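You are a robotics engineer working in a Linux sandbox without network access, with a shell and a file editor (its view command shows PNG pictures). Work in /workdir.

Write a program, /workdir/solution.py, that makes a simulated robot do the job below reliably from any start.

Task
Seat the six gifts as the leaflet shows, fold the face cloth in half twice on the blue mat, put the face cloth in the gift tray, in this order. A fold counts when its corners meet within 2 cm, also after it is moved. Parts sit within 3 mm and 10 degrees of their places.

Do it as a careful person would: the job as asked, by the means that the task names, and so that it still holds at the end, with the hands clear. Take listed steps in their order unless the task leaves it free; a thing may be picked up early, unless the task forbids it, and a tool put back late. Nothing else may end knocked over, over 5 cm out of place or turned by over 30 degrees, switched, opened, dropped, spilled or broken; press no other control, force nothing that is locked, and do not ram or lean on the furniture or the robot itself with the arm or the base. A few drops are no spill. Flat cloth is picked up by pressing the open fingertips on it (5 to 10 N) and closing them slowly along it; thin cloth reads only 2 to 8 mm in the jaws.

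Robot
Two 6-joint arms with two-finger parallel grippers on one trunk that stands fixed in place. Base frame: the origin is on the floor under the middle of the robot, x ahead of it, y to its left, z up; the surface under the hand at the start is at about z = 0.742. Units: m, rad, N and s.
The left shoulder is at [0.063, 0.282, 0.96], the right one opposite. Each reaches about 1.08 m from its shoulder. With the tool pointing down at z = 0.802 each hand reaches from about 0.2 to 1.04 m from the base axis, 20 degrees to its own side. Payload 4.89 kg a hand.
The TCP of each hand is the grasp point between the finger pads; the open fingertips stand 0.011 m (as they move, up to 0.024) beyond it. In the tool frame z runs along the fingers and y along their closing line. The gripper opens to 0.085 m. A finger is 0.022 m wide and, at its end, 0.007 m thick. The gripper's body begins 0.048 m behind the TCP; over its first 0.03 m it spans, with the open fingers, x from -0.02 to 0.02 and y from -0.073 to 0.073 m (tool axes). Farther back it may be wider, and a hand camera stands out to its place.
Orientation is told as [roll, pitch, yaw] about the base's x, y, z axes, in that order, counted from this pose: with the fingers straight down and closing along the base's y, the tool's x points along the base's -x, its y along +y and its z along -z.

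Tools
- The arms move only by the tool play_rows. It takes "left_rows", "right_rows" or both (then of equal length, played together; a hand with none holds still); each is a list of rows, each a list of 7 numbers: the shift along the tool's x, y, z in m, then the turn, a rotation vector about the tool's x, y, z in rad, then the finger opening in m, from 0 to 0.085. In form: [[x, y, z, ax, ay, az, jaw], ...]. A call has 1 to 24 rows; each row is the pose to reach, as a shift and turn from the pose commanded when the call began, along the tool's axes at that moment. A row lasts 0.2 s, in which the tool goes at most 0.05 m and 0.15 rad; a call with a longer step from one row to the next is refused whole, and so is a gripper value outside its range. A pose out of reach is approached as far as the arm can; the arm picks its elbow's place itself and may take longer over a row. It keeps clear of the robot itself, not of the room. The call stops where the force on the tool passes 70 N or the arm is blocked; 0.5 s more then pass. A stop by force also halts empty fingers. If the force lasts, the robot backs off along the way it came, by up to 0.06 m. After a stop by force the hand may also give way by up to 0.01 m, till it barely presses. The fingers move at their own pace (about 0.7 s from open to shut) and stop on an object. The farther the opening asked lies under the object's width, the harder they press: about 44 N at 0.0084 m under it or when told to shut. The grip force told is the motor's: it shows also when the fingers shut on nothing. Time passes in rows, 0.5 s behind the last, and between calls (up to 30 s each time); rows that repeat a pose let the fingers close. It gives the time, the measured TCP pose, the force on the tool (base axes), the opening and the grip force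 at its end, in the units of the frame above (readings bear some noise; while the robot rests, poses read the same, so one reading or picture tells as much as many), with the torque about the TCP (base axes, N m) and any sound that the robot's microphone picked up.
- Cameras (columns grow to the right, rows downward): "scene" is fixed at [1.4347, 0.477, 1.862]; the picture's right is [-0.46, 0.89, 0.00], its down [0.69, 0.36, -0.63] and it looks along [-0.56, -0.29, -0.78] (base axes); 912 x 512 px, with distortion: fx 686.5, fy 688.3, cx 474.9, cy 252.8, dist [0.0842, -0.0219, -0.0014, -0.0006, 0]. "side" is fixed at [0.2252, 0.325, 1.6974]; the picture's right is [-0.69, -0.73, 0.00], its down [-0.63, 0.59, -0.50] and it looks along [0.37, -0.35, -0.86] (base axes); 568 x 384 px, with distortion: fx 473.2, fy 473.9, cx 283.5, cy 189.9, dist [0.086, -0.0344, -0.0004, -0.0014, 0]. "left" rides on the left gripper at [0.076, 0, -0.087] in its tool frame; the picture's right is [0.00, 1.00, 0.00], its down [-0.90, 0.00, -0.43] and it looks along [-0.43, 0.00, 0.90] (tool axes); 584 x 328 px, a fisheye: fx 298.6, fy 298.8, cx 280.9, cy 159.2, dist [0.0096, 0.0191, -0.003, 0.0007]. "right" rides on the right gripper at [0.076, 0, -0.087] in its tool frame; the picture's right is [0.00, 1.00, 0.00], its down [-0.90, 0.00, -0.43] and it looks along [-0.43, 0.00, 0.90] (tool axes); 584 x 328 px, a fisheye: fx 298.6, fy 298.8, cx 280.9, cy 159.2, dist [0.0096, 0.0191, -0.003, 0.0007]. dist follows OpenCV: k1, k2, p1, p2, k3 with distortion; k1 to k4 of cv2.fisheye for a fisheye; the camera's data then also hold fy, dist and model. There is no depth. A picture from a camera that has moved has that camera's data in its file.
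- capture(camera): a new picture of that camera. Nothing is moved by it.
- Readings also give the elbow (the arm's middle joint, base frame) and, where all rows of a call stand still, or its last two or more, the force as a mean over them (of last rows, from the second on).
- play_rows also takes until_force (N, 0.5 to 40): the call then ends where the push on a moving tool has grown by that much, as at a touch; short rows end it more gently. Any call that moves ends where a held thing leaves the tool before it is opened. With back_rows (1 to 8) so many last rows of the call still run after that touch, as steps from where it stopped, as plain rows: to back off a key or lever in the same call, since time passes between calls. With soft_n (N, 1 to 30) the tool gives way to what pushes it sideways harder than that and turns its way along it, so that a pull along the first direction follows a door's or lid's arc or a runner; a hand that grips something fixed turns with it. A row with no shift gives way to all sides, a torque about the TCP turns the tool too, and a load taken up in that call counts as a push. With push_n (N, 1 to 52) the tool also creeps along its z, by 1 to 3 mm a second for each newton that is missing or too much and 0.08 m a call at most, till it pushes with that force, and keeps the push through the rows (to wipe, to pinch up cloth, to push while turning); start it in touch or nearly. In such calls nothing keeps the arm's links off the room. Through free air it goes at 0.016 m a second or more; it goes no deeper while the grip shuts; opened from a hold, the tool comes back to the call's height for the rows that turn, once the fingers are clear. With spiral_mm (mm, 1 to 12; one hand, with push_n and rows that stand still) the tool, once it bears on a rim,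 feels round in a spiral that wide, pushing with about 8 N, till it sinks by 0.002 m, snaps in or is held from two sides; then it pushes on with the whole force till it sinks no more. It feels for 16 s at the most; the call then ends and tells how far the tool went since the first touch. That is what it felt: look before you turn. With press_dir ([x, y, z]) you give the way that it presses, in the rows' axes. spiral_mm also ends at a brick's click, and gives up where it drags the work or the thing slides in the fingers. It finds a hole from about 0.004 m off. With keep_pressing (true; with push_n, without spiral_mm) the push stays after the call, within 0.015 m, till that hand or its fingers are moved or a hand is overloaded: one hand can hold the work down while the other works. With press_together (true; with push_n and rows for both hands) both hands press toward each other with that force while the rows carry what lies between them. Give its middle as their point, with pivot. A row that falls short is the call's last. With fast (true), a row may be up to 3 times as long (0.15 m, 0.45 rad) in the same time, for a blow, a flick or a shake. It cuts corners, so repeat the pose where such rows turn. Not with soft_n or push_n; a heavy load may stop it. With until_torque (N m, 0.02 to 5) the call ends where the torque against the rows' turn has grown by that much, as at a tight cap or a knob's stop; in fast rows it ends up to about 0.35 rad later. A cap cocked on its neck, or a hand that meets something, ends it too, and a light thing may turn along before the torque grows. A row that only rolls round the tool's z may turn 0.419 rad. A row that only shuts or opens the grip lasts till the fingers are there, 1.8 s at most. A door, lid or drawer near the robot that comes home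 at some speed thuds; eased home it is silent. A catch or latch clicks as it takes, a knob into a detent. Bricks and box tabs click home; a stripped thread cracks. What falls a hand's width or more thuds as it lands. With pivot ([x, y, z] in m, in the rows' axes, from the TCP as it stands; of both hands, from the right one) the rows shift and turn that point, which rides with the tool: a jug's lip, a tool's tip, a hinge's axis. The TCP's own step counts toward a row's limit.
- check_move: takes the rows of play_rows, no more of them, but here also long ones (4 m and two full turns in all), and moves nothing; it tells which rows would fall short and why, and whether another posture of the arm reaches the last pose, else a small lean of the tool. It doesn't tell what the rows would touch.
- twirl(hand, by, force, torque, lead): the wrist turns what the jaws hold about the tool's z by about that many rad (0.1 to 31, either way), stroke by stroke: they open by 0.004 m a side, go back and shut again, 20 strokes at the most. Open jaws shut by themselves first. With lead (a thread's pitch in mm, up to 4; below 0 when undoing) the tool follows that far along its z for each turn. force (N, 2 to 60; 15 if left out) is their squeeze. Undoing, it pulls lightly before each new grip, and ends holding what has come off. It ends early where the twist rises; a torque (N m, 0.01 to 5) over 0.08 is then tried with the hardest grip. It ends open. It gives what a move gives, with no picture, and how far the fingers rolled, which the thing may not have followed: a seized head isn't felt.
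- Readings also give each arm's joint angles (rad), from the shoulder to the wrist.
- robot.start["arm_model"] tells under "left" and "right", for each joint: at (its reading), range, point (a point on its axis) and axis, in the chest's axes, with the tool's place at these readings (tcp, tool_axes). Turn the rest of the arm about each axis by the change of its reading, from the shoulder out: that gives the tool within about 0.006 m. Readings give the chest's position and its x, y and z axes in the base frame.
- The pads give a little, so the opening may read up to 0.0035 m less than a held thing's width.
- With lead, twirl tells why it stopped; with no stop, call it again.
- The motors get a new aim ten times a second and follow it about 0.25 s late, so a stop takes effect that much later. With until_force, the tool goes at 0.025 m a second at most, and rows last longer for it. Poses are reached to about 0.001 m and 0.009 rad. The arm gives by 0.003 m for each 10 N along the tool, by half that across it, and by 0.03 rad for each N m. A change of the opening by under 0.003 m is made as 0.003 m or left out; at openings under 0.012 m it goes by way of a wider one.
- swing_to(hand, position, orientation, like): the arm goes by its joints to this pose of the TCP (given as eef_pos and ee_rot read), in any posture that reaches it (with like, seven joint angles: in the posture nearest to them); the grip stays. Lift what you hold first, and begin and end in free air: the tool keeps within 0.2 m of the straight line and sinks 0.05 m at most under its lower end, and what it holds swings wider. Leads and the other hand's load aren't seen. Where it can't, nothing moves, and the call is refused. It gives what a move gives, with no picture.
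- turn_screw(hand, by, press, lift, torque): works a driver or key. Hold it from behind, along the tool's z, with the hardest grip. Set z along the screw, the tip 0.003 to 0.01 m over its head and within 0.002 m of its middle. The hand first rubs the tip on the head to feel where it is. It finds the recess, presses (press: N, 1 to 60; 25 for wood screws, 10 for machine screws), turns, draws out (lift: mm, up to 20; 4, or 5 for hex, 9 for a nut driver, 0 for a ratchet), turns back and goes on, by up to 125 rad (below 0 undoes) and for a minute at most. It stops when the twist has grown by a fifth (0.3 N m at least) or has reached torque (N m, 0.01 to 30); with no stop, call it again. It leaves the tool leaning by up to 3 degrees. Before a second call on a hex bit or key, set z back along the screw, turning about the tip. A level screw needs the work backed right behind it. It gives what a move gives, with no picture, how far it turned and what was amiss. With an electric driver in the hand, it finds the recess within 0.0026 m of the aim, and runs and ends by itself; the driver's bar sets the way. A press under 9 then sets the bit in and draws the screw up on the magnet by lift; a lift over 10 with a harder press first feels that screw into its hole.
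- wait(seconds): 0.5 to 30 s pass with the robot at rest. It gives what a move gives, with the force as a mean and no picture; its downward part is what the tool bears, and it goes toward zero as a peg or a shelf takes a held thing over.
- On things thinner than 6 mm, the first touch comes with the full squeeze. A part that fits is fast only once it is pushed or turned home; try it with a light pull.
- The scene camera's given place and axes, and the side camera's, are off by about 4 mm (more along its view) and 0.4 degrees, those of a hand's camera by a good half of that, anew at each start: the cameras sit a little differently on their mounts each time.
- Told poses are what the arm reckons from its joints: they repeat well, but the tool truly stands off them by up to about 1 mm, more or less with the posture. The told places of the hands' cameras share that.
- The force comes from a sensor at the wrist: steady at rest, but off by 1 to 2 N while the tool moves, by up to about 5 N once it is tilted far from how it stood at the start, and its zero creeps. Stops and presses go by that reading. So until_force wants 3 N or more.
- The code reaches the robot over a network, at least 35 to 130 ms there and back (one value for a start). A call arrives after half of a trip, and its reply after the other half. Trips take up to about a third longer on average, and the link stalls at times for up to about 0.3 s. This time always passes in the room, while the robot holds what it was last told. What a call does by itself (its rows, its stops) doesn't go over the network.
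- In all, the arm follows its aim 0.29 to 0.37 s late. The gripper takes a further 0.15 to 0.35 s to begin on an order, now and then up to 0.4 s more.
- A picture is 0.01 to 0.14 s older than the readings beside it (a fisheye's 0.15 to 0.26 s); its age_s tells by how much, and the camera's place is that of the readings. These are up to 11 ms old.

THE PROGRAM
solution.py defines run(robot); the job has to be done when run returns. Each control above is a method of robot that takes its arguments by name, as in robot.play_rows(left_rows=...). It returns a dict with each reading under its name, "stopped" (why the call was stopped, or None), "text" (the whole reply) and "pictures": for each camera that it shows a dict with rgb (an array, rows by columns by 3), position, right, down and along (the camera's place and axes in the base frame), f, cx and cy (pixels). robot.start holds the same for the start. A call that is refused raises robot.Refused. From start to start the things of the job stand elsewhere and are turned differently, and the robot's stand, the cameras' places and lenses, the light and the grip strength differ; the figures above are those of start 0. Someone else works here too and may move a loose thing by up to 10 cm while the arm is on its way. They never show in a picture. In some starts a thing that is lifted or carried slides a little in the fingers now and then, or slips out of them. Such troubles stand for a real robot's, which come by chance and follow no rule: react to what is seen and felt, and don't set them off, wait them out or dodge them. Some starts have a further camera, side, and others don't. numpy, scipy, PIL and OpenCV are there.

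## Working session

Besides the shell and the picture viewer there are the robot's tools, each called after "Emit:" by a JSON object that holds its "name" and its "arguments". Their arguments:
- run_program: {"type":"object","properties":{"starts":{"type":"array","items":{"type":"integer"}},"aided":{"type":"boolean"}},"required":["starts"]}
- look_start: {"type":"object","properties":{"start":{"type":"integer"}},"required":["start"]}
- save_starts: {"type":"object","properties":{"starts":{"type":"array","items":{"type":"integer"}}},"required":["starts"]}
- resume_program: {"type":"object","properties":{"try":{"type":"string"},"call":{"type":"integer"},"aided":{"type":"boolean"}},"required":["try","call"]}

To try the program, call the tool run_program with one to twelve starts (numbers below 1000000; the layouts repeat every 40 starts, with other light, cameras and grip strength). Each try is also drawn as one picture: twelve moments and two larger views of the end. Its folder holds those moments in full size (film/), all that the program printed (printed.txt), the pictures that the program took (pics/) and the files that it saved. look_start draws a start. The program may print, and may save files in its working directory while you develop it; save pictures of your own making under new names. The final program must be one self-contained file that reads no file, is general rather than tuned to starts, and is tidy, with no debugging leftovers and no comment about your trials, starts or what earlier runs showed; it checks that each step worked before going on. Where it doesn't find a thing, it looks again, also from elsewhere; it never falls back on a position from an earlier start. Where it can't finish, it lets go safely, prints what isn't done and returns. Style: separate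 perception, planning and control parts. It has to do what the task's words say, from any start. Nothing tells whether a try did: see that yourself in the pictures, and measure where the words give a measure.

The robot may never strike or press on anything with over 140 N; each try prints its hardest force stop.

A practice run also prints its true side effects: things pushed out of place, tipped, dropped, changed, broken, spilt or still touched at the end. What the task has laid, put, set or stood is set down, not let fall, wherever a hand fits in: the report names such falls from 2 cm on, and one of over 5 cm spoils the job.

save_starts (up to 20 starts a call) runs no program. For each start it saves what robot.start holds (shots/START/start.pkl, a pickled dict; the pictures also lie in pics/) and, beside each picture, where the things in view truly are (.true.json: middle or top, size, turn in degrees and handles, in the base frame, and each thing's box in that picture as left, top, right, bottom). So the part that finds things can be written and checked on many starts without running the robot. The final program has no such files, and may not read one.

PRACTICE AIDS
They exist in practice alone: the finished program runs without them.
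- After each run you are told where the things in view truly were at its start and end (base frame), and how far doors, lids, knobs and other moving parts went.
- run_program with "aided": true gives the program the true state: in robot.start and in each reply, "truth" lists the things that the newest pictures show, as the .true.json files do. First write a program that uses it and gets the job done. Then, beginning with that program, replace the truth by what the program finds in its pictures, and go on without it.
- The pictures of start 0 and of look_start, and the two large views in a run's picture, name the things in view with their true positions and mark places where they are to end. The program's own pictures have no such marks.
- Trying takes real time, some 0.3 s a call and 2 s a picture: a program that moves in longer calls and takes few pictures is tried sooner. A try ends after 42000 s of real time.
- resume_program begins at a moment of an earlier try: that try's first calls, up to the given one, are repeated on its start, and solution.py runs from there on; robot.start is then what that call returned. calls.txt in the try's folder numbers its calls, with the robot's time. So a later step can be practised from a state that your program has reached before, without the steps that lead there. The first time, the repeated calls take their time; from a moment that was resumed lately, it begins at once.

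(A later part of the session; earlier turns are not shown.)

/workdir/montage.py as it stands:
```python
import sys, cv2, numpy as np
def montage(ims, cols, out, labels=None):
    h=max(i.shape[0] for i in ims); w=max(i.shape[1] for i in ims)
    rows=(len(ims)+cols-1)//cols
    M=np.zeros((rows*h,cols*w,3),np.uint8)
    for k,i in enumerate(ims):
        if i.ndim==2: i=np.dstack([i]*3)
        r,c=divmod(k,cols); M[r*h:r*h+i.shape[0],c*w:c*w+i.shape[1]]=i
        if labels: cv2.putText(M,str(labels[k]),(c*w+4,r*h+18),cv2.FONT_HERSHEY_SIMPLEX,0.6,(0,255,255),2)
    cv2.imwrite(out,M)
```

```bash
cd /workdir && cat src/60_control.py
```

```text
# ======================================================================================
# Control
# ======================================================================================

ALL_YAWS = np.radians(np.arange(-180, 180, 30))


class Setback(Exception):
    """A move did not go as planned; the step has to look again and start over."""


def persist(arms, step, tries, failure):
    """Do a step, letting go and starting it over after each setback."""
    last = None
    for _ in range(tries):
        try:
            return step()
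        except Setback as setback:
            last = setback
            arms.let_go()
    raise Unfinished(f"{failure} ({last})")


class Arms:
    """Moves the two hands and keeps their latest readings."""

    def __init__(self, robot, bench):
        self.robot, self.bench, self.readings = robot, bench, robot.start
        self.openings = {hand: min(OPEN, max(0.0, self.width(hand))) for hand in HANDS}

    def width(self, hand):
        return self.readings[hand + "_width"]

    def holds(self, hand):
        return self.readings[hand + "_grip_force"] > 3 and self.width(hand) > 0.002

    def force(self, hand):
        return np.array(self.readings[hand + "_ft_force"])

    def pose(self, hand):
        roll, pitch, yaw = self.readings[hand + "_ee_rot"]
        return Pose(np.array(self.readings[hand + "_eef_pos"]), tool_axes(yaw, pitch, roll),
                    self.openings[hand])

    def poses(self):
        return {hand: self.pose(hand) for hand in HANDS}

    def is_at(self, hand, goal):
        now = self.pose(hand)
        return norm(now.position - goal.position) < 0.012 and turn_between(now, goal) < 0.08

    def play(self, paths, **options):
        """Play one pose a row for each hand; tells whether a touch that was asked for ended it."""
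        for first in range(0, len(next(iter(paths.values()))), 24):
            rows = {}
            for hand, path in paths.items():
                now = self.pose(hand)
                rows[hand + "_rows"] = [np.concatenate([
                    (pose.position - now.position) @ now.axes,
                    Rotation.from_matrix(now.axes.T @ pose.axes).as_rotvec(),
                    [np.clip(pose.opening, 0, OPEN)]]).tolist() for pose in path[first:first + 24]]
            try:
                self.readings = self.robot.play_rows(**rows, **options)
            except self.robot.Refused as refusal:
                raise Setback(f"a move was refused: {refusal}") from refusal
            self.openings.update({hand: rows[hand + "_rows"][-1][6] for hand in paths})
            stopped = self.readings["stopped"]
            if stopped and ("spiral_mm" in options or "as was asked" in stopped):
                return True
            if stopped:
                raise Setback(stopped)
        if "out of reach" in self.readings["text"] and not all(self.is_at(h, p[-1]) for h, p in paths.items()):
            raise Setback("a hand fell short")
        return False

    def follow(self, ways, step=0.04, turn=0.13, **options):
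        """Lead the hands together along straight lines through their poses."""
        paths = {hand: [self.pose(hand)] for hand in ways}
        for goals in zip(*ways.values()):
            count, excess = 1, np.inf
            while excess > 1:
                share = np.linspace(0, 1, count + 1)
                legs = [sweep(hand, paths[hand][-1], goal, share) for hand, goal in zip(ways, goals)]
                excess = max(max(norm(a.position - b.position) / step, turn_between(a, b) / turn)
                             for leg in legs for a, b in zip(leg, leg[1:]))
                count = max(count + 1, int(count * excess))
            for hand, leg in zip(ways, legs):
                paths[hand] += leg[1:]
        return self.play({hand: path[1:] + path[-1:] for hand, path in paths.items()}, **options)

    def move(self, hand, *way, **options):
        return self.follow({hand: way}, **options)

    def grip(self, hand, opening):
        """Open or shut the fingers and wait until they are there or hold something."""
        for _ in range(3):
            before = self.width(hand)
            self.play({hand: [self.pose(hand)._replace(opening=opening)] * 2})
            if abs(self.width(hand) - opening) < 0.002 or abs(self.width(hand) - before) < 0.0005:
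                return

    def rise(self, hand, z):
        """Lift the fingertips to at least a height, drawing the arm in if it is at full stretch."""
        now = self.pose(hand)
        if tips(now)[2] < z - 0.005:
            goal = shifted(now, UP * (z - tips(now)[2]))
            lacking = max(0.0, 0.01 - posture(hand, goal).slack)
            self.move(hand, shifted(goal, lacking * unit(ARM_BASE[hand] - goal.position)))

    def travel(self, hand, goal):
        """Go to a pose through free air, sending the other arm to rest if it is in the way."""
        other = HANDS[hand == "left"]
        if self._try_route(hand, goal):
            return
        for resting in (other, hand, other):
            if self._try_route(resting, rest_pose(resting)) and self._try_route(hand, goal):
                return
        raise Setback(f"the {hand} arm has no free way")

    def clear_way(self, hand, way):
        """Send the other arm to rest if it stands near these poses."""
        other = HANDS[hand == "left"]
        beside = posture(other, self.pose(other))
        if min(arm_gap(posture(hand, pose), beside) for pose in way) < 0.03:
            if not self._try_route(other, rest_pose(other)):
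                raise Setback(f"the {other} arm is in the way")

    def clear_view(self, hand, target):
        """Send the other arm to rest if it may hide what this hand is to look at."""
        other = HANDS[hand == "left"]
        if norm((posture(other, self.pose(other)).centres - target)[:, :2]).min() < 0.28:
            self._try_route(other, rest_pose(other))

    def _try_route(self, hand, goal):
        other = HANDS[hand == "left"]
        beside = posture(other, self.pose(other))
        way = (arm_gap(posture(hand, goal), beside) > 0.01
               and self.bench.route(hand, self.pose(hand), goal, beside))
        if way:
            with suppress(Setback):
                self.move(hand, *way)
        return self.is_at(hand, goal)

    def let_go(self):
        """Set down whatever the hands hold, open them and lift them clear."""
        for hand in HANDS:
            for step in (self._lower, self._open, lambda h: self.rise(h, TABLE + 0.11)):
                with suppress(Setback):
                    step(hand)

    def _lower(self, hand):
        if self.holds(hand):
            now = self.pose(hand)
            self.move(hand, shifted(now, UP * min(0.0, TABLE + 0.012 - tips(now)[2])),
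                      step=0.005, until_force=5)

    def _open(self, hand):
        self.grip(hand, np.clip(self.width(hand) + 0.007, 0.03, OPEN))

    def rest(self, hand):
        if norm(self.pose(hand).position - rest_pose(hand).position) > 0.02:
            self.travel(hand, rest_pose(hand))


class Eyes:
    """Takes pictures, moving a hand where that is needed, and keeps the bench up to date."""

    def __init__(self, robot, arms, bench):
        self.robot, self.arms, self.bench = robot, arms, bench
        self.fixed = [name for name in robot.start["pictures"] if name not in HANDS] or ["scene"]
        self.balances, self.mounts = {}, {}

    def view(self, camera, picture=None):
        if picture is None:
            time.sleep(0.3)  # pictures lag, so the arm has to have been still for a moment
            picture = self.robot.capture(camera=camera)["pictures"][camera]
        view = View(picture, self.balances.get(camera), self.mounts.get(camera),
                    self.arms.width(camera) if camera in HANDS else None)
        self.balances[camera] = view.balance
        return view

    def look_at(self, target, distance, hands=HANDS, yaws=ALL_YAWS, raised=0.0):
        plan = plan_look(self.bench, hands, target, distance, yaws, raised, self.arms.poses())
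        if plan is None:
            return None
        try:
            self.arms.travel(*plan)
        except Setback:
            return None
        return self.view(plan[0])

    def look_around(self):
        """Views of the mat from one place after another."""
        for camera in self.fixed:
            yield self.view(camera)
        for spot in ((0, 0), (-0.22, 0), (0.22, 0), (-0.1, 0.15), (-0.1, -0.15)):
            view = self.look_at(at_height(to_world(self.bench.mat, spot), TABLE), 0.42)
            if view:
                yield view

    def survey(self):
        """Find the mat, the leaflet and the tray; gives the views that were used."""
        bench = self.bench
        views = [self.view(*item) for item in self.robot.start["pictures"].items()]
        bench.mat = find_mat(views) if views else None
        if bench.mat is None:
            for hand in HANDS:
                self.arms.rise(hand, rest_pose(hand).position[2])
                views.append(self.view(hand))
                self.arms.rest(hand)
            views += [self.view(camera) for camera in self.fixed]
            bench.mat = find_mat(views)
        if bench.mat is None:
            raise Unfinished("the blue mat was not found")
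        for hand in HANDS:
            self.arms.rise(hand, TABLE + LEAFLET_HEIGHT + 0.04)
        overview = self.look_at(at_height(bench.mat, TABLE), 0.46)
        views += [overview] if overview else []
        bench.leaflet_sides = (leaflet_side(views, bench.mat),)
        self.find_tray(views)
        return views

    def find_tray(self, views=(), may_move=True):
        mat, earlier = self.bench.mat, self.bench.tray if self.mounts else None
        found = [find_tray(view, mat, earlier) for view in views]
        further = (find_tray(view, mat, earlier) for view in (self.look_around() if may_move else ()))
        for score, pose in itertools.chain(sorted(found, key=lambda f: -f[0]), further):
            if score > 0.4:
                self.bench.tray = pose
                return
        raise Setback("the gift tray was not found")

    def track_tray(self, view):
        """Update the tray from a close view; tells whether it could be measured exactly."""
        bench = self.bench
        pose = measure_tray(view, bench.tray)
        if pose is None:
            pose = measure_tray(view, find_tray(view, bench.mat, bench.tray if self.mounts else None)[1])
        if pose is not None:
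            bench.tray = pose
        return pose is not None

    def view_insert(self, hands, turn, distance):
        """A view of the insert from one side, in which the tray has been measured."""
        target = at_height(to_world(self.bench.tray, box(*INSERT).mean(0)), INSERT_TOP)
        yaws = heading(target - ARM_BASE[hands[0]]) + turn + np.array([-0.3, 0.0, 0.3])
        view = self.look_at(target, distance, hands, yaws)
        if view and not self.track_tray(view):
            self.find_tray()
            raise Setback("the tray is not where it was")
        return view

    def views_of_insert(self, hand, sides):
        views = []
        for turn, distance in sides:
            before = self.bench.tray
            view = self.view_insert([hand], turn, distance)
            if views and norm(before[:2] - self.bench.tray[:2]) > (0.004 if hand in self.mounts else 0.016):
                raise Setback("the tray has moved")
            views += [view] if view else []
        return views

    def calibrate(self, hand):
        """Find how a hand's camera sits on its mount, from views of the insert from all sides."""
        views = self.views_of_insert(hand, ((0.0, 0.3), (-1.7, 0.2), (1.7, 0.2)))
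        self.mounts[hand] = np.zeros(6)
        if len(views) > 1:
            shots = [shot for view in views for shot in tray_shots(view, self.bench.tray)]
            self.bench.tray, self.mounts[hand], _ = fit_edges(
                shots, self.bench.tray, (0.014, 0.006, 0.002), fit_mount=True)

    def check_gifts(self):
        """Look at the insert from two sides and keep as seated only the gifts that show so."""
        hand = min(self.mounts or HANDS, key=lambda h: norm(ARM_BASE[h][:2] - self.bench.tray[:2]))
        views = self.views_of_insert(hand, ((-1.2, 0.2), (1.2, 0.2)))
        views += self.views_of_insert(hand, ((0.0, 0.2),)) if len(views) < 2 else []
        self.bench.seated = {gift for gift in GIFTS if sits_in(views, gift, self.bench.pocket(gift))}
        for gift in self.bench.seated:
            self.bench.loose.pop(gift, None)

    def find_gift(self, gift, views=()):
        chart = Chart(self.bench.mat, MAT + (0.16, 0.04), 0.002)
        found = [spot_gift(view, gift, chart, self.bench.tray) for view in views]
        further = (spot_gift(view, gift, chart, self.bench.tray) for view in self.look_around())
        while not found or max(f[0] for f in found) < (0.55 if gift.period else 0.72):
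            sighting = next(further, None)
            if sighting is None:
                break
            found.append(sighting)
        score, spot = max(found, key=lambda f: f[0])
        if score < 0.3:
            raise Unfinished(f"the {gift.name} was not found")
        self.bench.loose[gift] = spot

    def find_cloth(self, z=TABLE + 0.004, distance=0.48):
        """The cloth, its outline taken to be at a height, from a hand's view that shows all of it."""
        bench = self.bench
        guesses = [bench.cloth.mean(0)] if len(bench.cloth) else []
        guesses += [to_world(bench.mat, (x, 0)) for x in (0.0, 0.2, -0.2)]
        cloth = None
        for count in range(5):
            target = at_height(guesses[0], z)
            hands = sorted(HANDS, key=lambda h: (h not in self.mounts, norm(ARM_BASE[h] - target)))
            for hand in hands[::-1] if count == 3 else hands:
                self.arms.clear_view(hand, target)
                view = self.look_at(target, distance + 0.03 * min(count, 2), [hand], raised=0.14)
                if view:
                    break
            shown = view or self.view(self.fixed[0])
            outline, whole = cloth_outline(shown, bench.mat, z)
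            if outline is None:
                guesses.append(guesses.pop(0))
                continue
            bench.cloth, guesses[0] = outline[::10], outline.mean(0)
            cloth = Cloth(outline, outline_tips(outline), top_corners(shown, outline, z + 0.004))
            if whole and view:
                break
        if cloth is None:
            raise Unfinished("the face cloth was not found")
        return cloth

    def gift_near(self, view, gift, point, span=0.24):
        """The exact spot of a gift that lies near a point in a close view, or None."""
        score, spot = spot_gift(view, gift, Chart((*point[:2], 0.0), (span, span), 0.0015),
                                self.bench.tray)
        return measure_gift(view, gift, spot) if score > 0.45 else None


class GiftPacker:
    """Seats the gifts in the insert, one after the other."""

    def __init__(self, arms, eyes, bench):
        self.arms, self.eyes, self.bench = arms, eyes, bench

    def seat_all(self):
        for _ in range(3):
            for gift in GIFTS:
                if gift not in self.bench.seated:
                    persist(self.arms, lambda: self.seat(gift), 7, f"the {gift.name} is not seated")
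            persist(self.arms, self.eyes.check_gifts, 3, "the gifts could not be checked")
            if len(self.bench.seated) == len(GIFTS):
                return
        raise Unfinished("not seated: " + ", ".join(g.name for g in GIFTS if g not in self.bench.seated))

    def seat(self, gift):
        if gift not in self.bench.loose:
            self.eyes.find_gift(gift)
        for _ in range(3):
            plan, stage = self.approach(gift)
            origin = self.bench.loose[gift]
            hang = self.pick_up(gift, plan)
            if stage is None:
                return self.insert(gift, plan, hang, origin)
            self.put_aside(gift, plan, hang, stage)
        raise Setback(f"the {gift.name} cannot be brought to its pocket")

    def plan(self, gift):
        """A transfer to the pocket, or else to a stage; one askew on the tray goes by a stage."""
        bench, now, favoured = self.bench, self.arms.poses(), self.eyes.mounts
        spot = bench.loose[gift]
        plan = plan_transfer(bench, gift, spot, bench.pocket(gift), now, favoured)
        if plan and spot.foot <= TRAY_FLOOR:
            return plan, None
        stage = plan_staging(bench, gift, spot, now, favoured)
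        if stage is None:
            del bench.loose[gift]
            raise Setback(f"no hand can take the {gift.name}")
        return plan_transfer(bench, gift, spot, stage, now, favoured), stage

    def approach(self, gift):
        """Hover over a gift until a close view shows it right under the hand."""
        for _ in range(4):
            plan, stage = self.plan(gift)
            if plan.hand not in self.eyes.mounts:
                self.eyes.calibrate(plan.hand)
            expected = self.bench.loose.pop(gift)
            grasp = gift_grasp(gift, expected, plan.yaw, plan.pitch)
            self.arms.travel(plan.hand, shifted(grasp, UP * HOVER)._replace(
                opening=min(OPEN, grasp.opening + plan.spread)))
            spot = self.eyes.gift_near(self.eyes.view(plan.hand), gift, expected.pose)
            if spot is None:
                raise Setback(f"the {gift.name} is not where it was")
            twist = wrap(spot.pose[2] - expected.pose[2], gift.period) if gift.period else 0.0
            spot.pose[2] = expected.pose[2] + twist
            self.bench.loose[gift] = spot
            if norm(spot.pose[:2] - expected.pose[:2]) < 0.008 and abs(twist) < 0.12:
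                return plan, stage
        raise Setback(f"the {gift.name} could not be measured")

    def pick_up(self, gift, plan):
        """Grip a gift; gives how far its foot hangs below the TCP."""
        arms, hand, spot = self.arms, plan.hand, self.bench.loose.pop(gift)
        grasp = gift_grasp(gift, spot, plan.yaw, plan.pitch)
        spread = grasp._replace(opening=arms.openings[hand])
        arms.move(hand, shifted(spread, UP * 0.028))
        if arms.move(hand, spread, step=0.005, until_force=8):
            raise Setback("a finger met something")
        arms.grip(hand, grasp.opening - 0.0055)
        if not arms.holds(hand) or arms.width(hand) > grasp.opening + 0.003:
            raise Setback(f"the {gift.name} is not in the fingers")
        return arms.pose(hand).position[2] - spot.foot

    def held_at(self, gift, plan, hang, goal):
        """The hand's pose that has the held gift standing at a spot."""
        end = gift_grasp(gift, goal, plan.yaw + plan.turn, plan.pitch)
        return Pose(at_height(end.position, goal.foot + hang), end.axes, self.arms.openings[plan.hand])

    def carry(self, gift, plan, hang, goal):
        arms, hand, end = self.arms, plan.hand, self.held_at(gift, plan, hang, goal)
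        if self.bench.margin(hand, end) < -0.005:
            raise Setback("the place is out of this hand's reach")
        way = carry_way(self.bench, gift, hand, arms.pose(hand), end, hang)
        arms.clear_way(hand, way)
        arms.move(hand, *way, step=0.016, turn=0.1)

    def lower(self, hand, end):
        """Go down until the held gift touches; gives how far above the end pose that was."""
        arms = self.arms
        above = shifted(end, UP * (arms.pose(hand).position[2] - end.position[2]))
        arms.move(hand, above, shifted(end, UP * min(0.02, above.position[2] - end.position[2])), step=0.012)
        arms.move(hand, shifted(end, -UP * 0.01), step=0.002, until_force=5)
        return arms.pose(hand).position[2] - end.position[2]

    def release(self, hand):
        self.arms.grip(hand, self.arms.width(hand) + 0.007)
        self.arms.move(hand, shifted(self.arms.pose(hand), UP * HOVER))

    def put_aside(self, gift, plan, hang, spot):
        self.carry(gift, plan, hang, spot)
        self.lower(plan.hand, self.held_at(gift, plan, hang, spot))
        self.release(plan.hand)
        self.bench.loose[gift] = spot

    def insert(self, gift, plan, hang, origin):
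        """Set the held gift into its pocket, and see that it sits there."""
        arms, hand = self.arms, plan.hand
        try:
            self.hover(gift, plan, hang)
        except Setback:
            if arms.holds(hand):
                self.put_aside(gift, plan._replace(turn=0.0), hang, origin)
                self.eyes.find_tray()
            raise
        if self.lower(hand, self.held_at(gift, plan, hang, self.bench.pocket(gift))) > 0.0065:
            arms.play({hand: [arms.pose(hand)] * 3}, push_n=7, spiral_mm=4)
        self.release(hand)
        arms.grip(hand, OPEN)
        view = self.eyes.view(hand)
        self.eyes.track_tray(view)
        if not sits_in([view], gift, self.bench.pocket(gift)):
            spot = self.eyes.gift_near(view, gift, self.bench.pocket(gift).pose)
            self.bench.loose.update({gift: spot} if spot else {})
            raise Setback(f"the {gift.name} did not go into its pocket")
        self.bench.seated.add(gift)

    def hover(self, gift, plan, hang):
        """Carry the gift on until a close view shows its pocket right under it."""
        for _ in range(4):
            aim = self.bench.pocket(gift)
            self.carry(gift, plan, hang, aim)
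            if not self.eyes.track_tray(self.eyes.view(plan.hand)):
                self.eyes.find_tray([self.eyes.view(camera) for camera in self.eyes.fixed], False)
            elif norm(self.bench.pocket(gift).pose[:2] - aim.pose[:2]) < 0.008:
                return
        raise Setback("the pocket could not be measured")
```

```bash
cd /workdir && cat exp/dbg.py; echo ------; cat res.py; echo ------; cat exp/r4.py; echo -----; cat build.py; echo ----; cat lg.sh cv.py cz.py pv.py ed.py
```

```text
import pickle,functools,traceback
np.set_printoptions(precision=4,suppress=True,linewidth=250)
LOG=open('log.txt','w'); TR={}; ST={'n':0,'t':0}
def log(*a): print(f"[{ST['n']} t{ST['t']:.0f}]",*a,file=LOG,flush=True)
class Spy:
    def __init__(s,r): s.r=r; s.start=r.start; s.Refused=r.Refused; s.note(r.start)
    def note(s,r):
        ST['t']=r.get('time',ST['t'])
        for n in {t['name'] for t in r.get('truth') or []}: TR[n]=[t for t in r['truth'] if t['name']==n]
    def __getattr__(s,n):
        def f(**k):
            r=getattr(s.r,n)(**k); ST['n']+=1; s.note(r)
            if r.get('stopped') and 'as was asked' not in r['stopped']: log('STOP',r['stopped'])
            if 'sound' in r.get('text','').lower(): log('SOUND',[l for l in r['text'].split('\n') if 'sound' in l.lower()])
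            if n=='capture':
                with open('caps.pkl','ab') as o: pickle.dump(dict(n=ST['n'],t=ST['t'],cam=k['camera'],truth=r.get('truth'),width=ST['arms'].readings.get(k['camera']+'_width'),mount=ST['eyes'].mounts.get(k['camera']),mat=ST['eyes'].bench.mat,tray=ST['eyes'].bench.tray,who=[f.name for f in traceback.extract_stack()[-8:-1] if f.name!='g']),o)
            return r
        return f
def after(cls,name,fn=None):
    o=getattr(cls,name) if cls else globals()[name]
    def g(*a,**k):
        try: r=o(*a,**k)
        except (Setback,Unfinished) as e:
            A=ST['arms']; getattr(e,'logged',0) or log(name,'!!',str(e)[:70],*([[(A.width(h),A.readings[h+'_grip_force']) for h in HANDS]] if 'fingers' in str(e) else [l[:5]+l[l.find('('):] for l in A.readings['text'].split('\n') if 'out of reach' in l] if 'short' in str(e) else [])); e.logged=1; raise
        if fn: fn(r,*a,**k)
        return r
    setattr(cls,name,g) if cls else globals().__setitem__(name,g)
def terr(gift,pose):
    T=TR.get('guest soap' if 'soap' in gift.name else gift.name)
    if not T: return 'no truth'
    t=min(T,key=lambda t:norm(t['centre'][:2]-pose[:2])); return f"err {((pose[:2]-t['centre'][:2])*1000).round(1)} {wrap(np.degrees(pose[2])-t['yaw'],np.degrees(gift.period)) if gift.period else 0:.0f}deg foot {t['foot_top_z'][0]} tilt {t['tilt']}"
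after(Arms,'__init__',lambda r,s,*a: ST.update(arms=s)); after(Eyes,'__init__',lambda r,s,*a: ST.update(eyes=s))
after(Eyes,'calibrate',lambda r,s,h: log('mount',h,(s.mounts[h]*1000).round(1),'tray',s.bench.tray,[t['centre'] for t in TR.get('gift tray',[]) if 'centre' in t]))
after(GiftPacker,'approach',lambda r,s,g: log(g.name,r[0].hand,np.round(r[0][1:],3),r[1] or '',terr(g,s.bench.loose[g].pose)))
after(GiftPacker,'seat',lambda r,s,g: log('   seated',terr(g,s.bench.pocket(g).pose))); after(Eyes,'find_gift'); after(Arms,'travel')
after(GiftPacker,'lower',lambda r,s,h,e: log('   touch %.1f'%(r*1000),s.arms.force(h)))
after(Eyes,'check_gifts',lambda r,s: log('CHECK',len(s.bench.seated),[terr(g,s.bench.pocket(g).pose) for g in GIFTS if g not in s.bench.seated or 'foot 0.766 tilt 0' not in terr(g,s.bench.pocket(g).pose)]))
after(Arms,'play',lambda r,s,p,**k: 'spiral_mm' in k and log('   spiral',[l[:200] for l in s.readings['text'].split('\n') if ':' not in l[:22] or 'spiral' in l][:2],((s.pose(list(p)[0]).position-list(p.values())[0][0].position)*1000).round(1)))
after(Eyes,'track_tray',lambda r,s,v: r or log('tray lost'))
def own(): return np.array(TR['face cloth'][0]['own_corners'])
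def fc(r,s,*a,**k):
    with open('state%d.pkl'%ST['n'],'wb') as o: pickle.dump(dict(mat=s.bench.mat,tray=s.bench.tray,leaf=s.bench.leaflet_sides,mounts=s.mounts,cloth=s.bench.cloth),o)
    if 'face cloth' not in TR: return log('cloth',round(area(r.outline)/CLOTH**2,2))
    K=own(); log('cloth area %.2f true %.2f'%(area(r.outline)/CLOTH**2,TR['face cloth'][0]['lies_open']),'sides',(norm(K-np.roll(K,-1,0))*1000).round().astype(int),'diag',(norm(K[:2]-K[2:])*1000).round().astype(int),'cand',' '.join('%d:%d/%.1f'%(norm(K[:,:2]-c.point).argmin(),norm(K[:,:2]-c.point).min()*1000,c.likeness) for c in r.corners))
after(Eyes,'find_cloth',fc)
after(ClothFolder,'pinch',lambda r,s,S,st: log('   pinch',[(h[0],st[h],round(s.arms.width(h)*1000,1)) for h in S]))
after(ClothFolder,'get_ready',lambda r,s,S,st,o: TR and log('   aim',[(h[0],int(norm(own()[:,:2]-S[h][1].point[:2]).argmin()),round(norm(own()[:,:2]-S[h][1].point[:2]).min()*1000),round(np.degrees(S[h][1].heading)),round(np.degrees(S[h][-1].heading))) for h in S]))
_run=run
def run(robot):
    t=time.time()
    try: _run(Spy(robot))
    finally: log('real',round(time.time()-t))
------
"""python res.py exp/x.py run:start:n ...  -> solution.py that resumes with the pickled benches (picked by robot time)"""
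import sys,pickle,subprocess,numpy as np
S={}
for a in sys.argv[2:]:
    r,s,n=a.split(':'); d='runs/%s_start%s'%(r,s); st=pickle.load(open(d+'/state%s.pkl'%n,'rb'))
    t=[float(l.split()[1]) for l in open(d+'/calls.txt') if l.split()[0]==n][0]; st['n']=int(n); S[t]=st
open('exp/_res.py','w').write('from numpy import array\nSTATES=%s\n'%repr(S)+'''
def _run(robot):
    st=STATES[min(STATES,key=lambda t:abs(t-robot.start['time']))]; ST['n']=st['n']
    bench=Bench(); bench.mat,bench.tray,bench.leaflet_sides,bench.cloth=st['mat'],st['tray'],st['leaf'],st['cloth']; bench.seated=set(GIFTS)
    if 'left_width' not in robot.start: robot.start=robot.wait(seconds=.5)
    robot.start=dict(robot.start,pictures={})
    arms=Arms(robot,bench); eyes=Eyes(robot,arms,bench); eyes.mounts=st['mounts']
    trial(ClothFolder(arms,eyes,bench),arms,eyes,bench,st)
''')
subprocess.run(['python','build.py','exp/dbg.py','exp/_res.py',sys.argv[1]])
------
def sc(edge,inward,d,w0,th=.004,w1=.009,n=12):
    K=[];way=direction(inward)
    for w in np.linspace(w0,w1,n+1):
        t=np.arcsin(th/(w+.007)); K.append(Knot(at_height(edge+(d-w/2*np.cos(t))*way,TABLE+th-.0015-w/2*np.sin(t)),inward,w,-t,False))
    return [K[0]._replace(point=K[0].point+UP*z) for z in (.08,.01)]+K+[K[-1]._replace(opening=0.)]*3
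def trial(f,arms,eyes,bench,st):
    eyes.view('scene'); K=own()[:,:2]; S={}; way=unit(K[0]-K[3]); H=(('left',3,0,2),('right',2,1,3))
    def rep(tag,cams=HANDS):
        for c in cams: eyes.view(c)
        C=own(); log(tag,[(round(arms.width(h)*1000,1),arms.readings[h+'_grip_force'],arms.force(h)[2],(1000*np.array([(C[a,:2]-K[b])@way,(C[a,:2]-K[b])@leftward(way),C[a,2]-TABLE,(C[b,:2]-K[b])@way])).round().tolist()) for h,a,b,c in H])
    for (h,a,b,c),d in zip(H,D):
        u,v=unit(K[b]-K[a]),unit(K[c]-K[a]); k=sc(K[a]+.016*v,heading(u),d,d+.012)
        end=at_height(K[b]+.016*v-(d+.006)*u,TABLE+.018); arc=arc_knots(k[-1],end,.065,0.)[:-2]
        S[h]=k+arc+[arc[-1]._replace(point=end+at_height(u)*r,opening=.03) for r in (.011,)]
    sty={'left':(-1,0.),'right':(1,0.)}
    for h in S: arms.travel(h,knot_pose(h,S[h][0],sty[h]))
    f.trace(S,sty,slice(1,2),step=.02); f.trace(S,sty,slice(2,3),step=.003); rep('touch',['left'])
    f.trace(S,sty,slice(3,9)); rep('half'); f.trace(S,sty,slice(9,18)); rep('shut')
    f.trace(S,sty,slice(18,-1)); rep('end'); f.trace(S,sty,slice(-1,None),step=.003); rep('open')
    arms.follow({h:[shifted(arms.pose(h),at_height(way*.03,.012))] for h in S},step=.008); rep('fwd')
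    arms.follow({h:[shifted(arms.pose(h),UP*.05)] for h in S}); rep('up')
D=(.03,.035)
-----
import glob,sys
s=''.join(open(f).read() for f in sorted(glob.glob('/workdir/src/*.py')))
open('/workdir/sol.py','w').write(s)
if len(sys.argv)>1:
    open('/workdir/solution.py','w').write(s+''.join('\n'+open(f).read() for f in sys.argv[1:] if f!='final'))
----
for d in runs/$1*; do echo "== ${d#runs/}"; grep -v "touch\|  seated\|mount\|  err \|spiral\|STOP\|) err " $d/log.txt | sed 's/ t[0-9]*\]/]/' | cut -c1-${3:-230} | uniq -f1 -c | sed 's/^ *1 //' | head -${2:-30}; done
import sys,glob,os
sys.path.insert(0,'/workdir/t')
from caps import *; from dev import *; from sol import *
rows=[]; S=float(os.environ.get('S',.44)); N=int(os.environ.get('N',7)); px=1760//N
for d in sorted(glob.glob('runs/%s*'%sys.argv[1])):
    C,F=caps(d); row=[]; F=F[-len(C):]
    for i,(c,f) in enumerate(zip(C,F)):
        if 'find_cloth' in c['who'] and os.path.exists(d+'/state%d.pkl'%c['n']):
            p=loadpic(f); t=get(c['truth'] or [],'face cloth'); ol=cloth_outline(View(p,None,c['mount'],c['width']),c['mat'])[0]
            o=np.array([*(ol.min(0)+ol.max(0))/2,.746]); r=S/px; im=rect(p,o,[0,-1,0],[-1,0,0],S,S,r)[:px,:px].copy(); U=lambda k:(int((o[1]-k[1])/r+px/2),int((o[0]-k[0])/r+px/2))
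            if t:
                for j,k in enumerate(t[0]['own_corners']): cv2.circle(im,U(k),2,(0,255,0),-1); cv2.putText(im,str(j),U(k),0,.4,(0,0,0),1)
            cv2.putText(im,d[-3:]+':%d'%c['n'],(2,12),0,.45,(0,255,255),1); row.append(cv2.resize(im,(px,px)))
    row=eval('row[%s]'%(sys.argv[2] if len(sys.argv)>2 else ':'))[:N]
    if row: rows.append(row)
if os.environ.get('FLAT'): a=sum(rows,[]); rows=[a[i:i+N] for i in range(0,len(a),N)]
M=max(map(len,rows)); cv2.imwrite('v/m0.png',np.vstack([np.hstack(r+[np.zeros_like(r[0])]*(M-len(r))) for r in rows]))
import sys,glob,os
sys.path.insert(0,'/workdir/t')
from caps import *; from dev import *; from sol import *
ims=[];L=[]
for a in sys.argv[1:]:
    r,s,n=a.split(':'); d='runs/%s_start%s'%(r,s); C,F=caps(d); F=F[-len(C):]; i=[c['n'] for c in C].index(int(n)); c=C[i]
    v=View(loadpic(F[i]),None,c['mount'],c['width']); ol=cloth_outline(v,c['mat'])[0]; o=(ol.min(0)+ol.max(0))/2
    ch=Chart((*o,0),(.32,.32),.00056); P=ch.points.transpose(1,0,2)[::-1,::-1]; px=v.project(at_height(P,.746)); g=sample(np.log(v.rgb[...,1]+4),px); m=sample(v.mask('pink'),px)>.5
    im=np.uint8(np.clip((g-np.median(g[m]))*400+150,0,255)); ims.append(cv2.cvtColor(im,cv2.COLOR_GRAY2BGR)); L.append(a); print(a,(v.origin-[*o,.746]).round(2),np.median(v.rgb[v.mask('pink')>0],0))
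montage(ims,3,'v/m0.png',L)
import sys,glob,cv2,os
from montage import montage
d=sorted(glob.glob('runs/*'))[-1] if sys.argv[1]=='-' else glob.glob('runs/'+sys.argv[1]+'*')[0]
f=[x for x in sorted(glob.glob(d+'/pics/*.png')) if '/000_' not in x]
if len(sys.argv)>2: f=eval('f['+sys.argv[2]+']')
from dev import loadpic,project
def rd(x):
    im=cv2.imread(x)
    if 'scene' in x and 'C' in os.environ:
        u,v=project(loadpic(x),eval(os.environ['C'],{'i':f.index(x)})).astype(int); im=im[max(v-80,0):v+80,max(u-142,0):u+142]
    return im
ims=[rd(x) for x in f]
W=int(os.environ.get('W',584))
ims=[cv2.resize(i,(W,int(W*328/584)),interpolation=cv2.INTER_AREA) for i in ims]
montage(ims,1760//W,'v/m0.png',[os.path.basename(x)[:-4] for x in f]); print(d,len(f))
import glob
def _f(a):
    F=[f for f in sorted(glob.glob('/workdir/src/*.py')) if a in open(f).read()]; assert len(F)==1 and open(F[0]).read().count(a)==1,(a,F); return F[0]
def sub(a,b,new):
    p=_f(a); s=open(p).read(); i=s.index(a); j=s.index(b,i+1) if b else len(s); open(p,'w').write(s[:i]+new+s[j:])
def rep(a,b):
    p=_f(a); s=open(p).read(); open(p,'w').write(s.replace(a,b))
```

```bash
cd /workdir && cat exp/e10.py; echo ------; cat exp/e12.py; echo -----; grep -n "def scoop" -A16 exp/base.py; cat t/caps.py; cat dev.py; ls runs | tail -12; nproc
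```

```text
def run(robot):
    g=Rig(robot); t0=time.time(); h='left'
    c=np.array(g.get('face cloth')[0]['own_corners'])[:,:2]
    w=.045; a=(c[0]+c[3])/2; b=(c[1]+c[2])/2; d=unit(b-a); e=unit(np.array([-1,.17])); yd=np.arctan2(d[1],d[0])
    E={h:b+e*.055-d*.05}; G=E
    scoop(g,h,a+e*.055,d,yd+np.pi/2); g.cloth('left')
    arcN(g,E,d,0.43,.065,.772)
    g.move2({h:(g.pos(h)+v3(d)*.012,None,.04) for h in G},step=.003); g.cloth('left')
    g.move2({h:(g.pos(h)+v3(d)*.08,None) for h in G},step=.01); g.cloth('left')
    view(g); g.cap('scene')
    print('real',time.time()-t0, g.st['time'])
------
def run(robot):
    g=Rig(robot); t0=time.time(); h='left'
    c=np.array(g.get('face cloth')[0]['own_corners'])[:,:2]
    d=unit(np.array([-.11,-1])); e=np.array([-1,.11])
    def rep(tag,dd):
        c=g.cloth(h)[:,:2]; ee=np.array([dd[1],-dd[0]]); print(tag,np.round((c-c[1])@dd*1000),np.round((c-c[1])@ee*1000))
    rep('before',d)
    if V==1: a=c[1]+e*.055-d*.122; dd=d
    if V==2: a=c[1]-e*.012-d*.04; dd=e
    if V==4: a=c[1]+e*.115-d*.05; dd=-e
    yaw=wrap(np.arctan2(dd[1],dd[0])+np.pi/2,np.pi)
    scoop(g,h,a,dd,yaw,inset=.042,w0=.055,hh=.015,w1=.02); g.cloth(h); g.cloth()
    R=g.rot(h); p=g.pos(h)
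    g.go('right',[.45,-.25,1.1],down(.6,-.2))
    path(g,h,[(p+v3(dd*.015,.05),R),(p+v3(dd*.06,.12),R),(p+v3(dd*.09,.17),R)],.015); g.show(h); g.cloth()
    tc=np.array([.361,-.11]); ty=np.radians(178); k=np.round((np.arctan2(dd[1],dd[0])-ty)/(np.pi/2)); ya=ty+k*np.pi/2; d2=np.array([np.cos(ya),np.sin(ya)])
    turn=wrap(ya-np.arctan2(dd[1],dd[0])); R=Rot.from_rotvec([0,0,turn]).as_matrix()@R
    end=v3(tc-d2*.04,p[2]+.008)
    path(g,h,[(end+v3(d2*.10,.16),R)],.03); g.cloth()
    path(g,h,[(end+v3(d2*.10,.115),R),(end+v3(d2*.05,.07),R)],.01); g.cloth()
    path(g,h,[(end+v3(d2*.015,.025),R),(end,R)],.01); g.show(h); g.cloth()
    g.move(h,g.pos(h)+[0,0,.006],lean(R,d2,.35),.045,step=.002,astep=.05); g.show(h); g.move(h,g.pos(h)+[0,0,.08]); rep('after',rz(turn)@d); g.cloth()
    print('real',time.time()-t0, g.st['time'])
-----
159:def scoop(g,h,edge,d,yaw,inset=.038,w0=.05,hh=.008,w1=.012,n=14,sink=.0015,zm=.742):
160-    def pose(w,up=0):
161-        al=np.arcsin(hh/(w+.007)); R=lean(down(yaw),d,-al); y=R[:,1]*np.sign(R[:2,1]@d)
162-        inner=v3(edge+d*inset,zm+hh-sink+up)
163-        return inner-y*w/2-R[:,2]*ext(w),R,w
164-    g.go(h,*pose(w0,.07)); g.move(h,*pose(w0,.008)); g.move(h,*pose(w0),step=.003); g.show(h,'touch'); g.cap(h)
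165-    g.play({h:[pose(w) for w in np.linspace(w0,w1,n+1)[1:]]}); g.show(h,'scooped')
166-    g.move(h,jaw=0); g.show(h,'shut')
167-def peek(g,h,xy,yaw,z=.80,pitch=-.55):
168-    R=down(yaw,pitch); al=R@np.array([-.431,0,.9024]); p=v3(xy,.755)-al*.15-R@np.array([.076,0,-.087]); p[2]=max(p[2],z)
169-    g.go(h,p+[0,0,.05],R,.085); g.go(h,p,R); g.cloth(h); g.go(h,p+[0,0,.05],R)
import sys,glob,pickle,os
sys.path.insert(0,'/workdir')
from dev import loadpic,montage
import numpy as np
def caps(d):
    out=[]; f=open(d+'/caps.pkl','rb')
    while True:
        try: out.append(pickle.load(f))
        except EOFError: break
    F=[x for x in sorted(glob.glob(d+'/pics/*.png'),key=lambda x:int(os.path.basename(x).split('_')[0])) if '/000_' not in x]
    return out,F
if __name__=='__main__':
    C,F=caps(sys.argv[1]); print(len(C),len(F))
    for c,f in list(zip(C,F))[int(sys.argv[2]):int(sys.argv[3])]:
        print(c['n'],os.path.basename(f),c['who'][-2],c['tray'],[(t['centre'],t['yaw']) for t in c['truth'] if t['name']=='gift tray' and 'centre' in t])
import json,pickle,numpy as np,cv2
from montage import montage
np.set_printoptions(precision=4,suppress=True,linewidth=200)
def load(s): return pickle.load(open(f'/workdir/shots/{s}/start.pkl','rb'))
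def truth(s):
    out=[]
    for c in ['scene','side','left','right']:
        try: T=json.load(open(f'/workdir/shots/{s}/pics/000_{c}.true.json'))['things']
        except FileNotFoundError: continue
        for t in T:
            if not any(o['name']==t['name'] and o.get('centre')==t.get('centre') and o.get('top')==t.get('top') for o in out): out.append(t)
    return out
def get(T,n): return [t for t in T if t['name']==n]
def project(p,P):
    P=np.asarray(P,float); d=P-np.asarray(p['position'])
    x=d@np.asarray(p['right']); y=d@np.asarray(p['down']); z=d@np.asarray(p['along'])
    k=p['dist']
    if p['model']=='fisheye':
        r=np.hypot(x,y); th=np.arctan2(r,z); t2=th*th
        s=th*(1+t2*(k[0]+t2*(k[1]+t2*(k[2]+t2*k[3]))))/np.maximum(r,1e-9)
        a,b=x*s,y*s
    else:
        z=np.maximum(z,1e-3); a,b=x/z,y/z; r2=np.minimum(a*a+b*b,2.0); g=1+r2*(k[0]+r2*(k[1]+r2*k[4]))
        a,b=a*g+2*k[2]*a*b+k[3]*(r2+2*a*a), b*g+k[2]*(r2+2*b*b)+2*k[3]*a*b
    return np.stack([p['f']*a+p['cx'],p['fy']*b+p['cy']],-1)
def rect(p,o,ex,ey,w,h,res):
    u,v=np.meshgrid((np.arange(int(w/res))+.5)*res-w/2,(np.arange(int(h/res))+.5)*res-h/2)
    P=np.asarray(o)+u[...,None]*np.asarray(ex)+v[...,None]*np.asarray(ey)
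    q=project(p,P).astype(np.float32)
    return cv2.remap(np.ascontiguousarray(p['rgb'][:,:,::-1]),q[...,0],q[...,1],cv2.INTER_CUBIC)
def loadpic(path):
    p=json.load(open(path[:-4]+'.json')); p['rgb']=cv2.imread(path)[:,:,::-1].copy()
    for k in ['position','right','down','along','dist']: p[k]=np.array(p[k],float)
    return p
028_start65
029_start23
029_start41
029_start5
030_start23
031_start103
031_start104
031_start80
031_start86
031_start88
031_start91
032_start23
2
```

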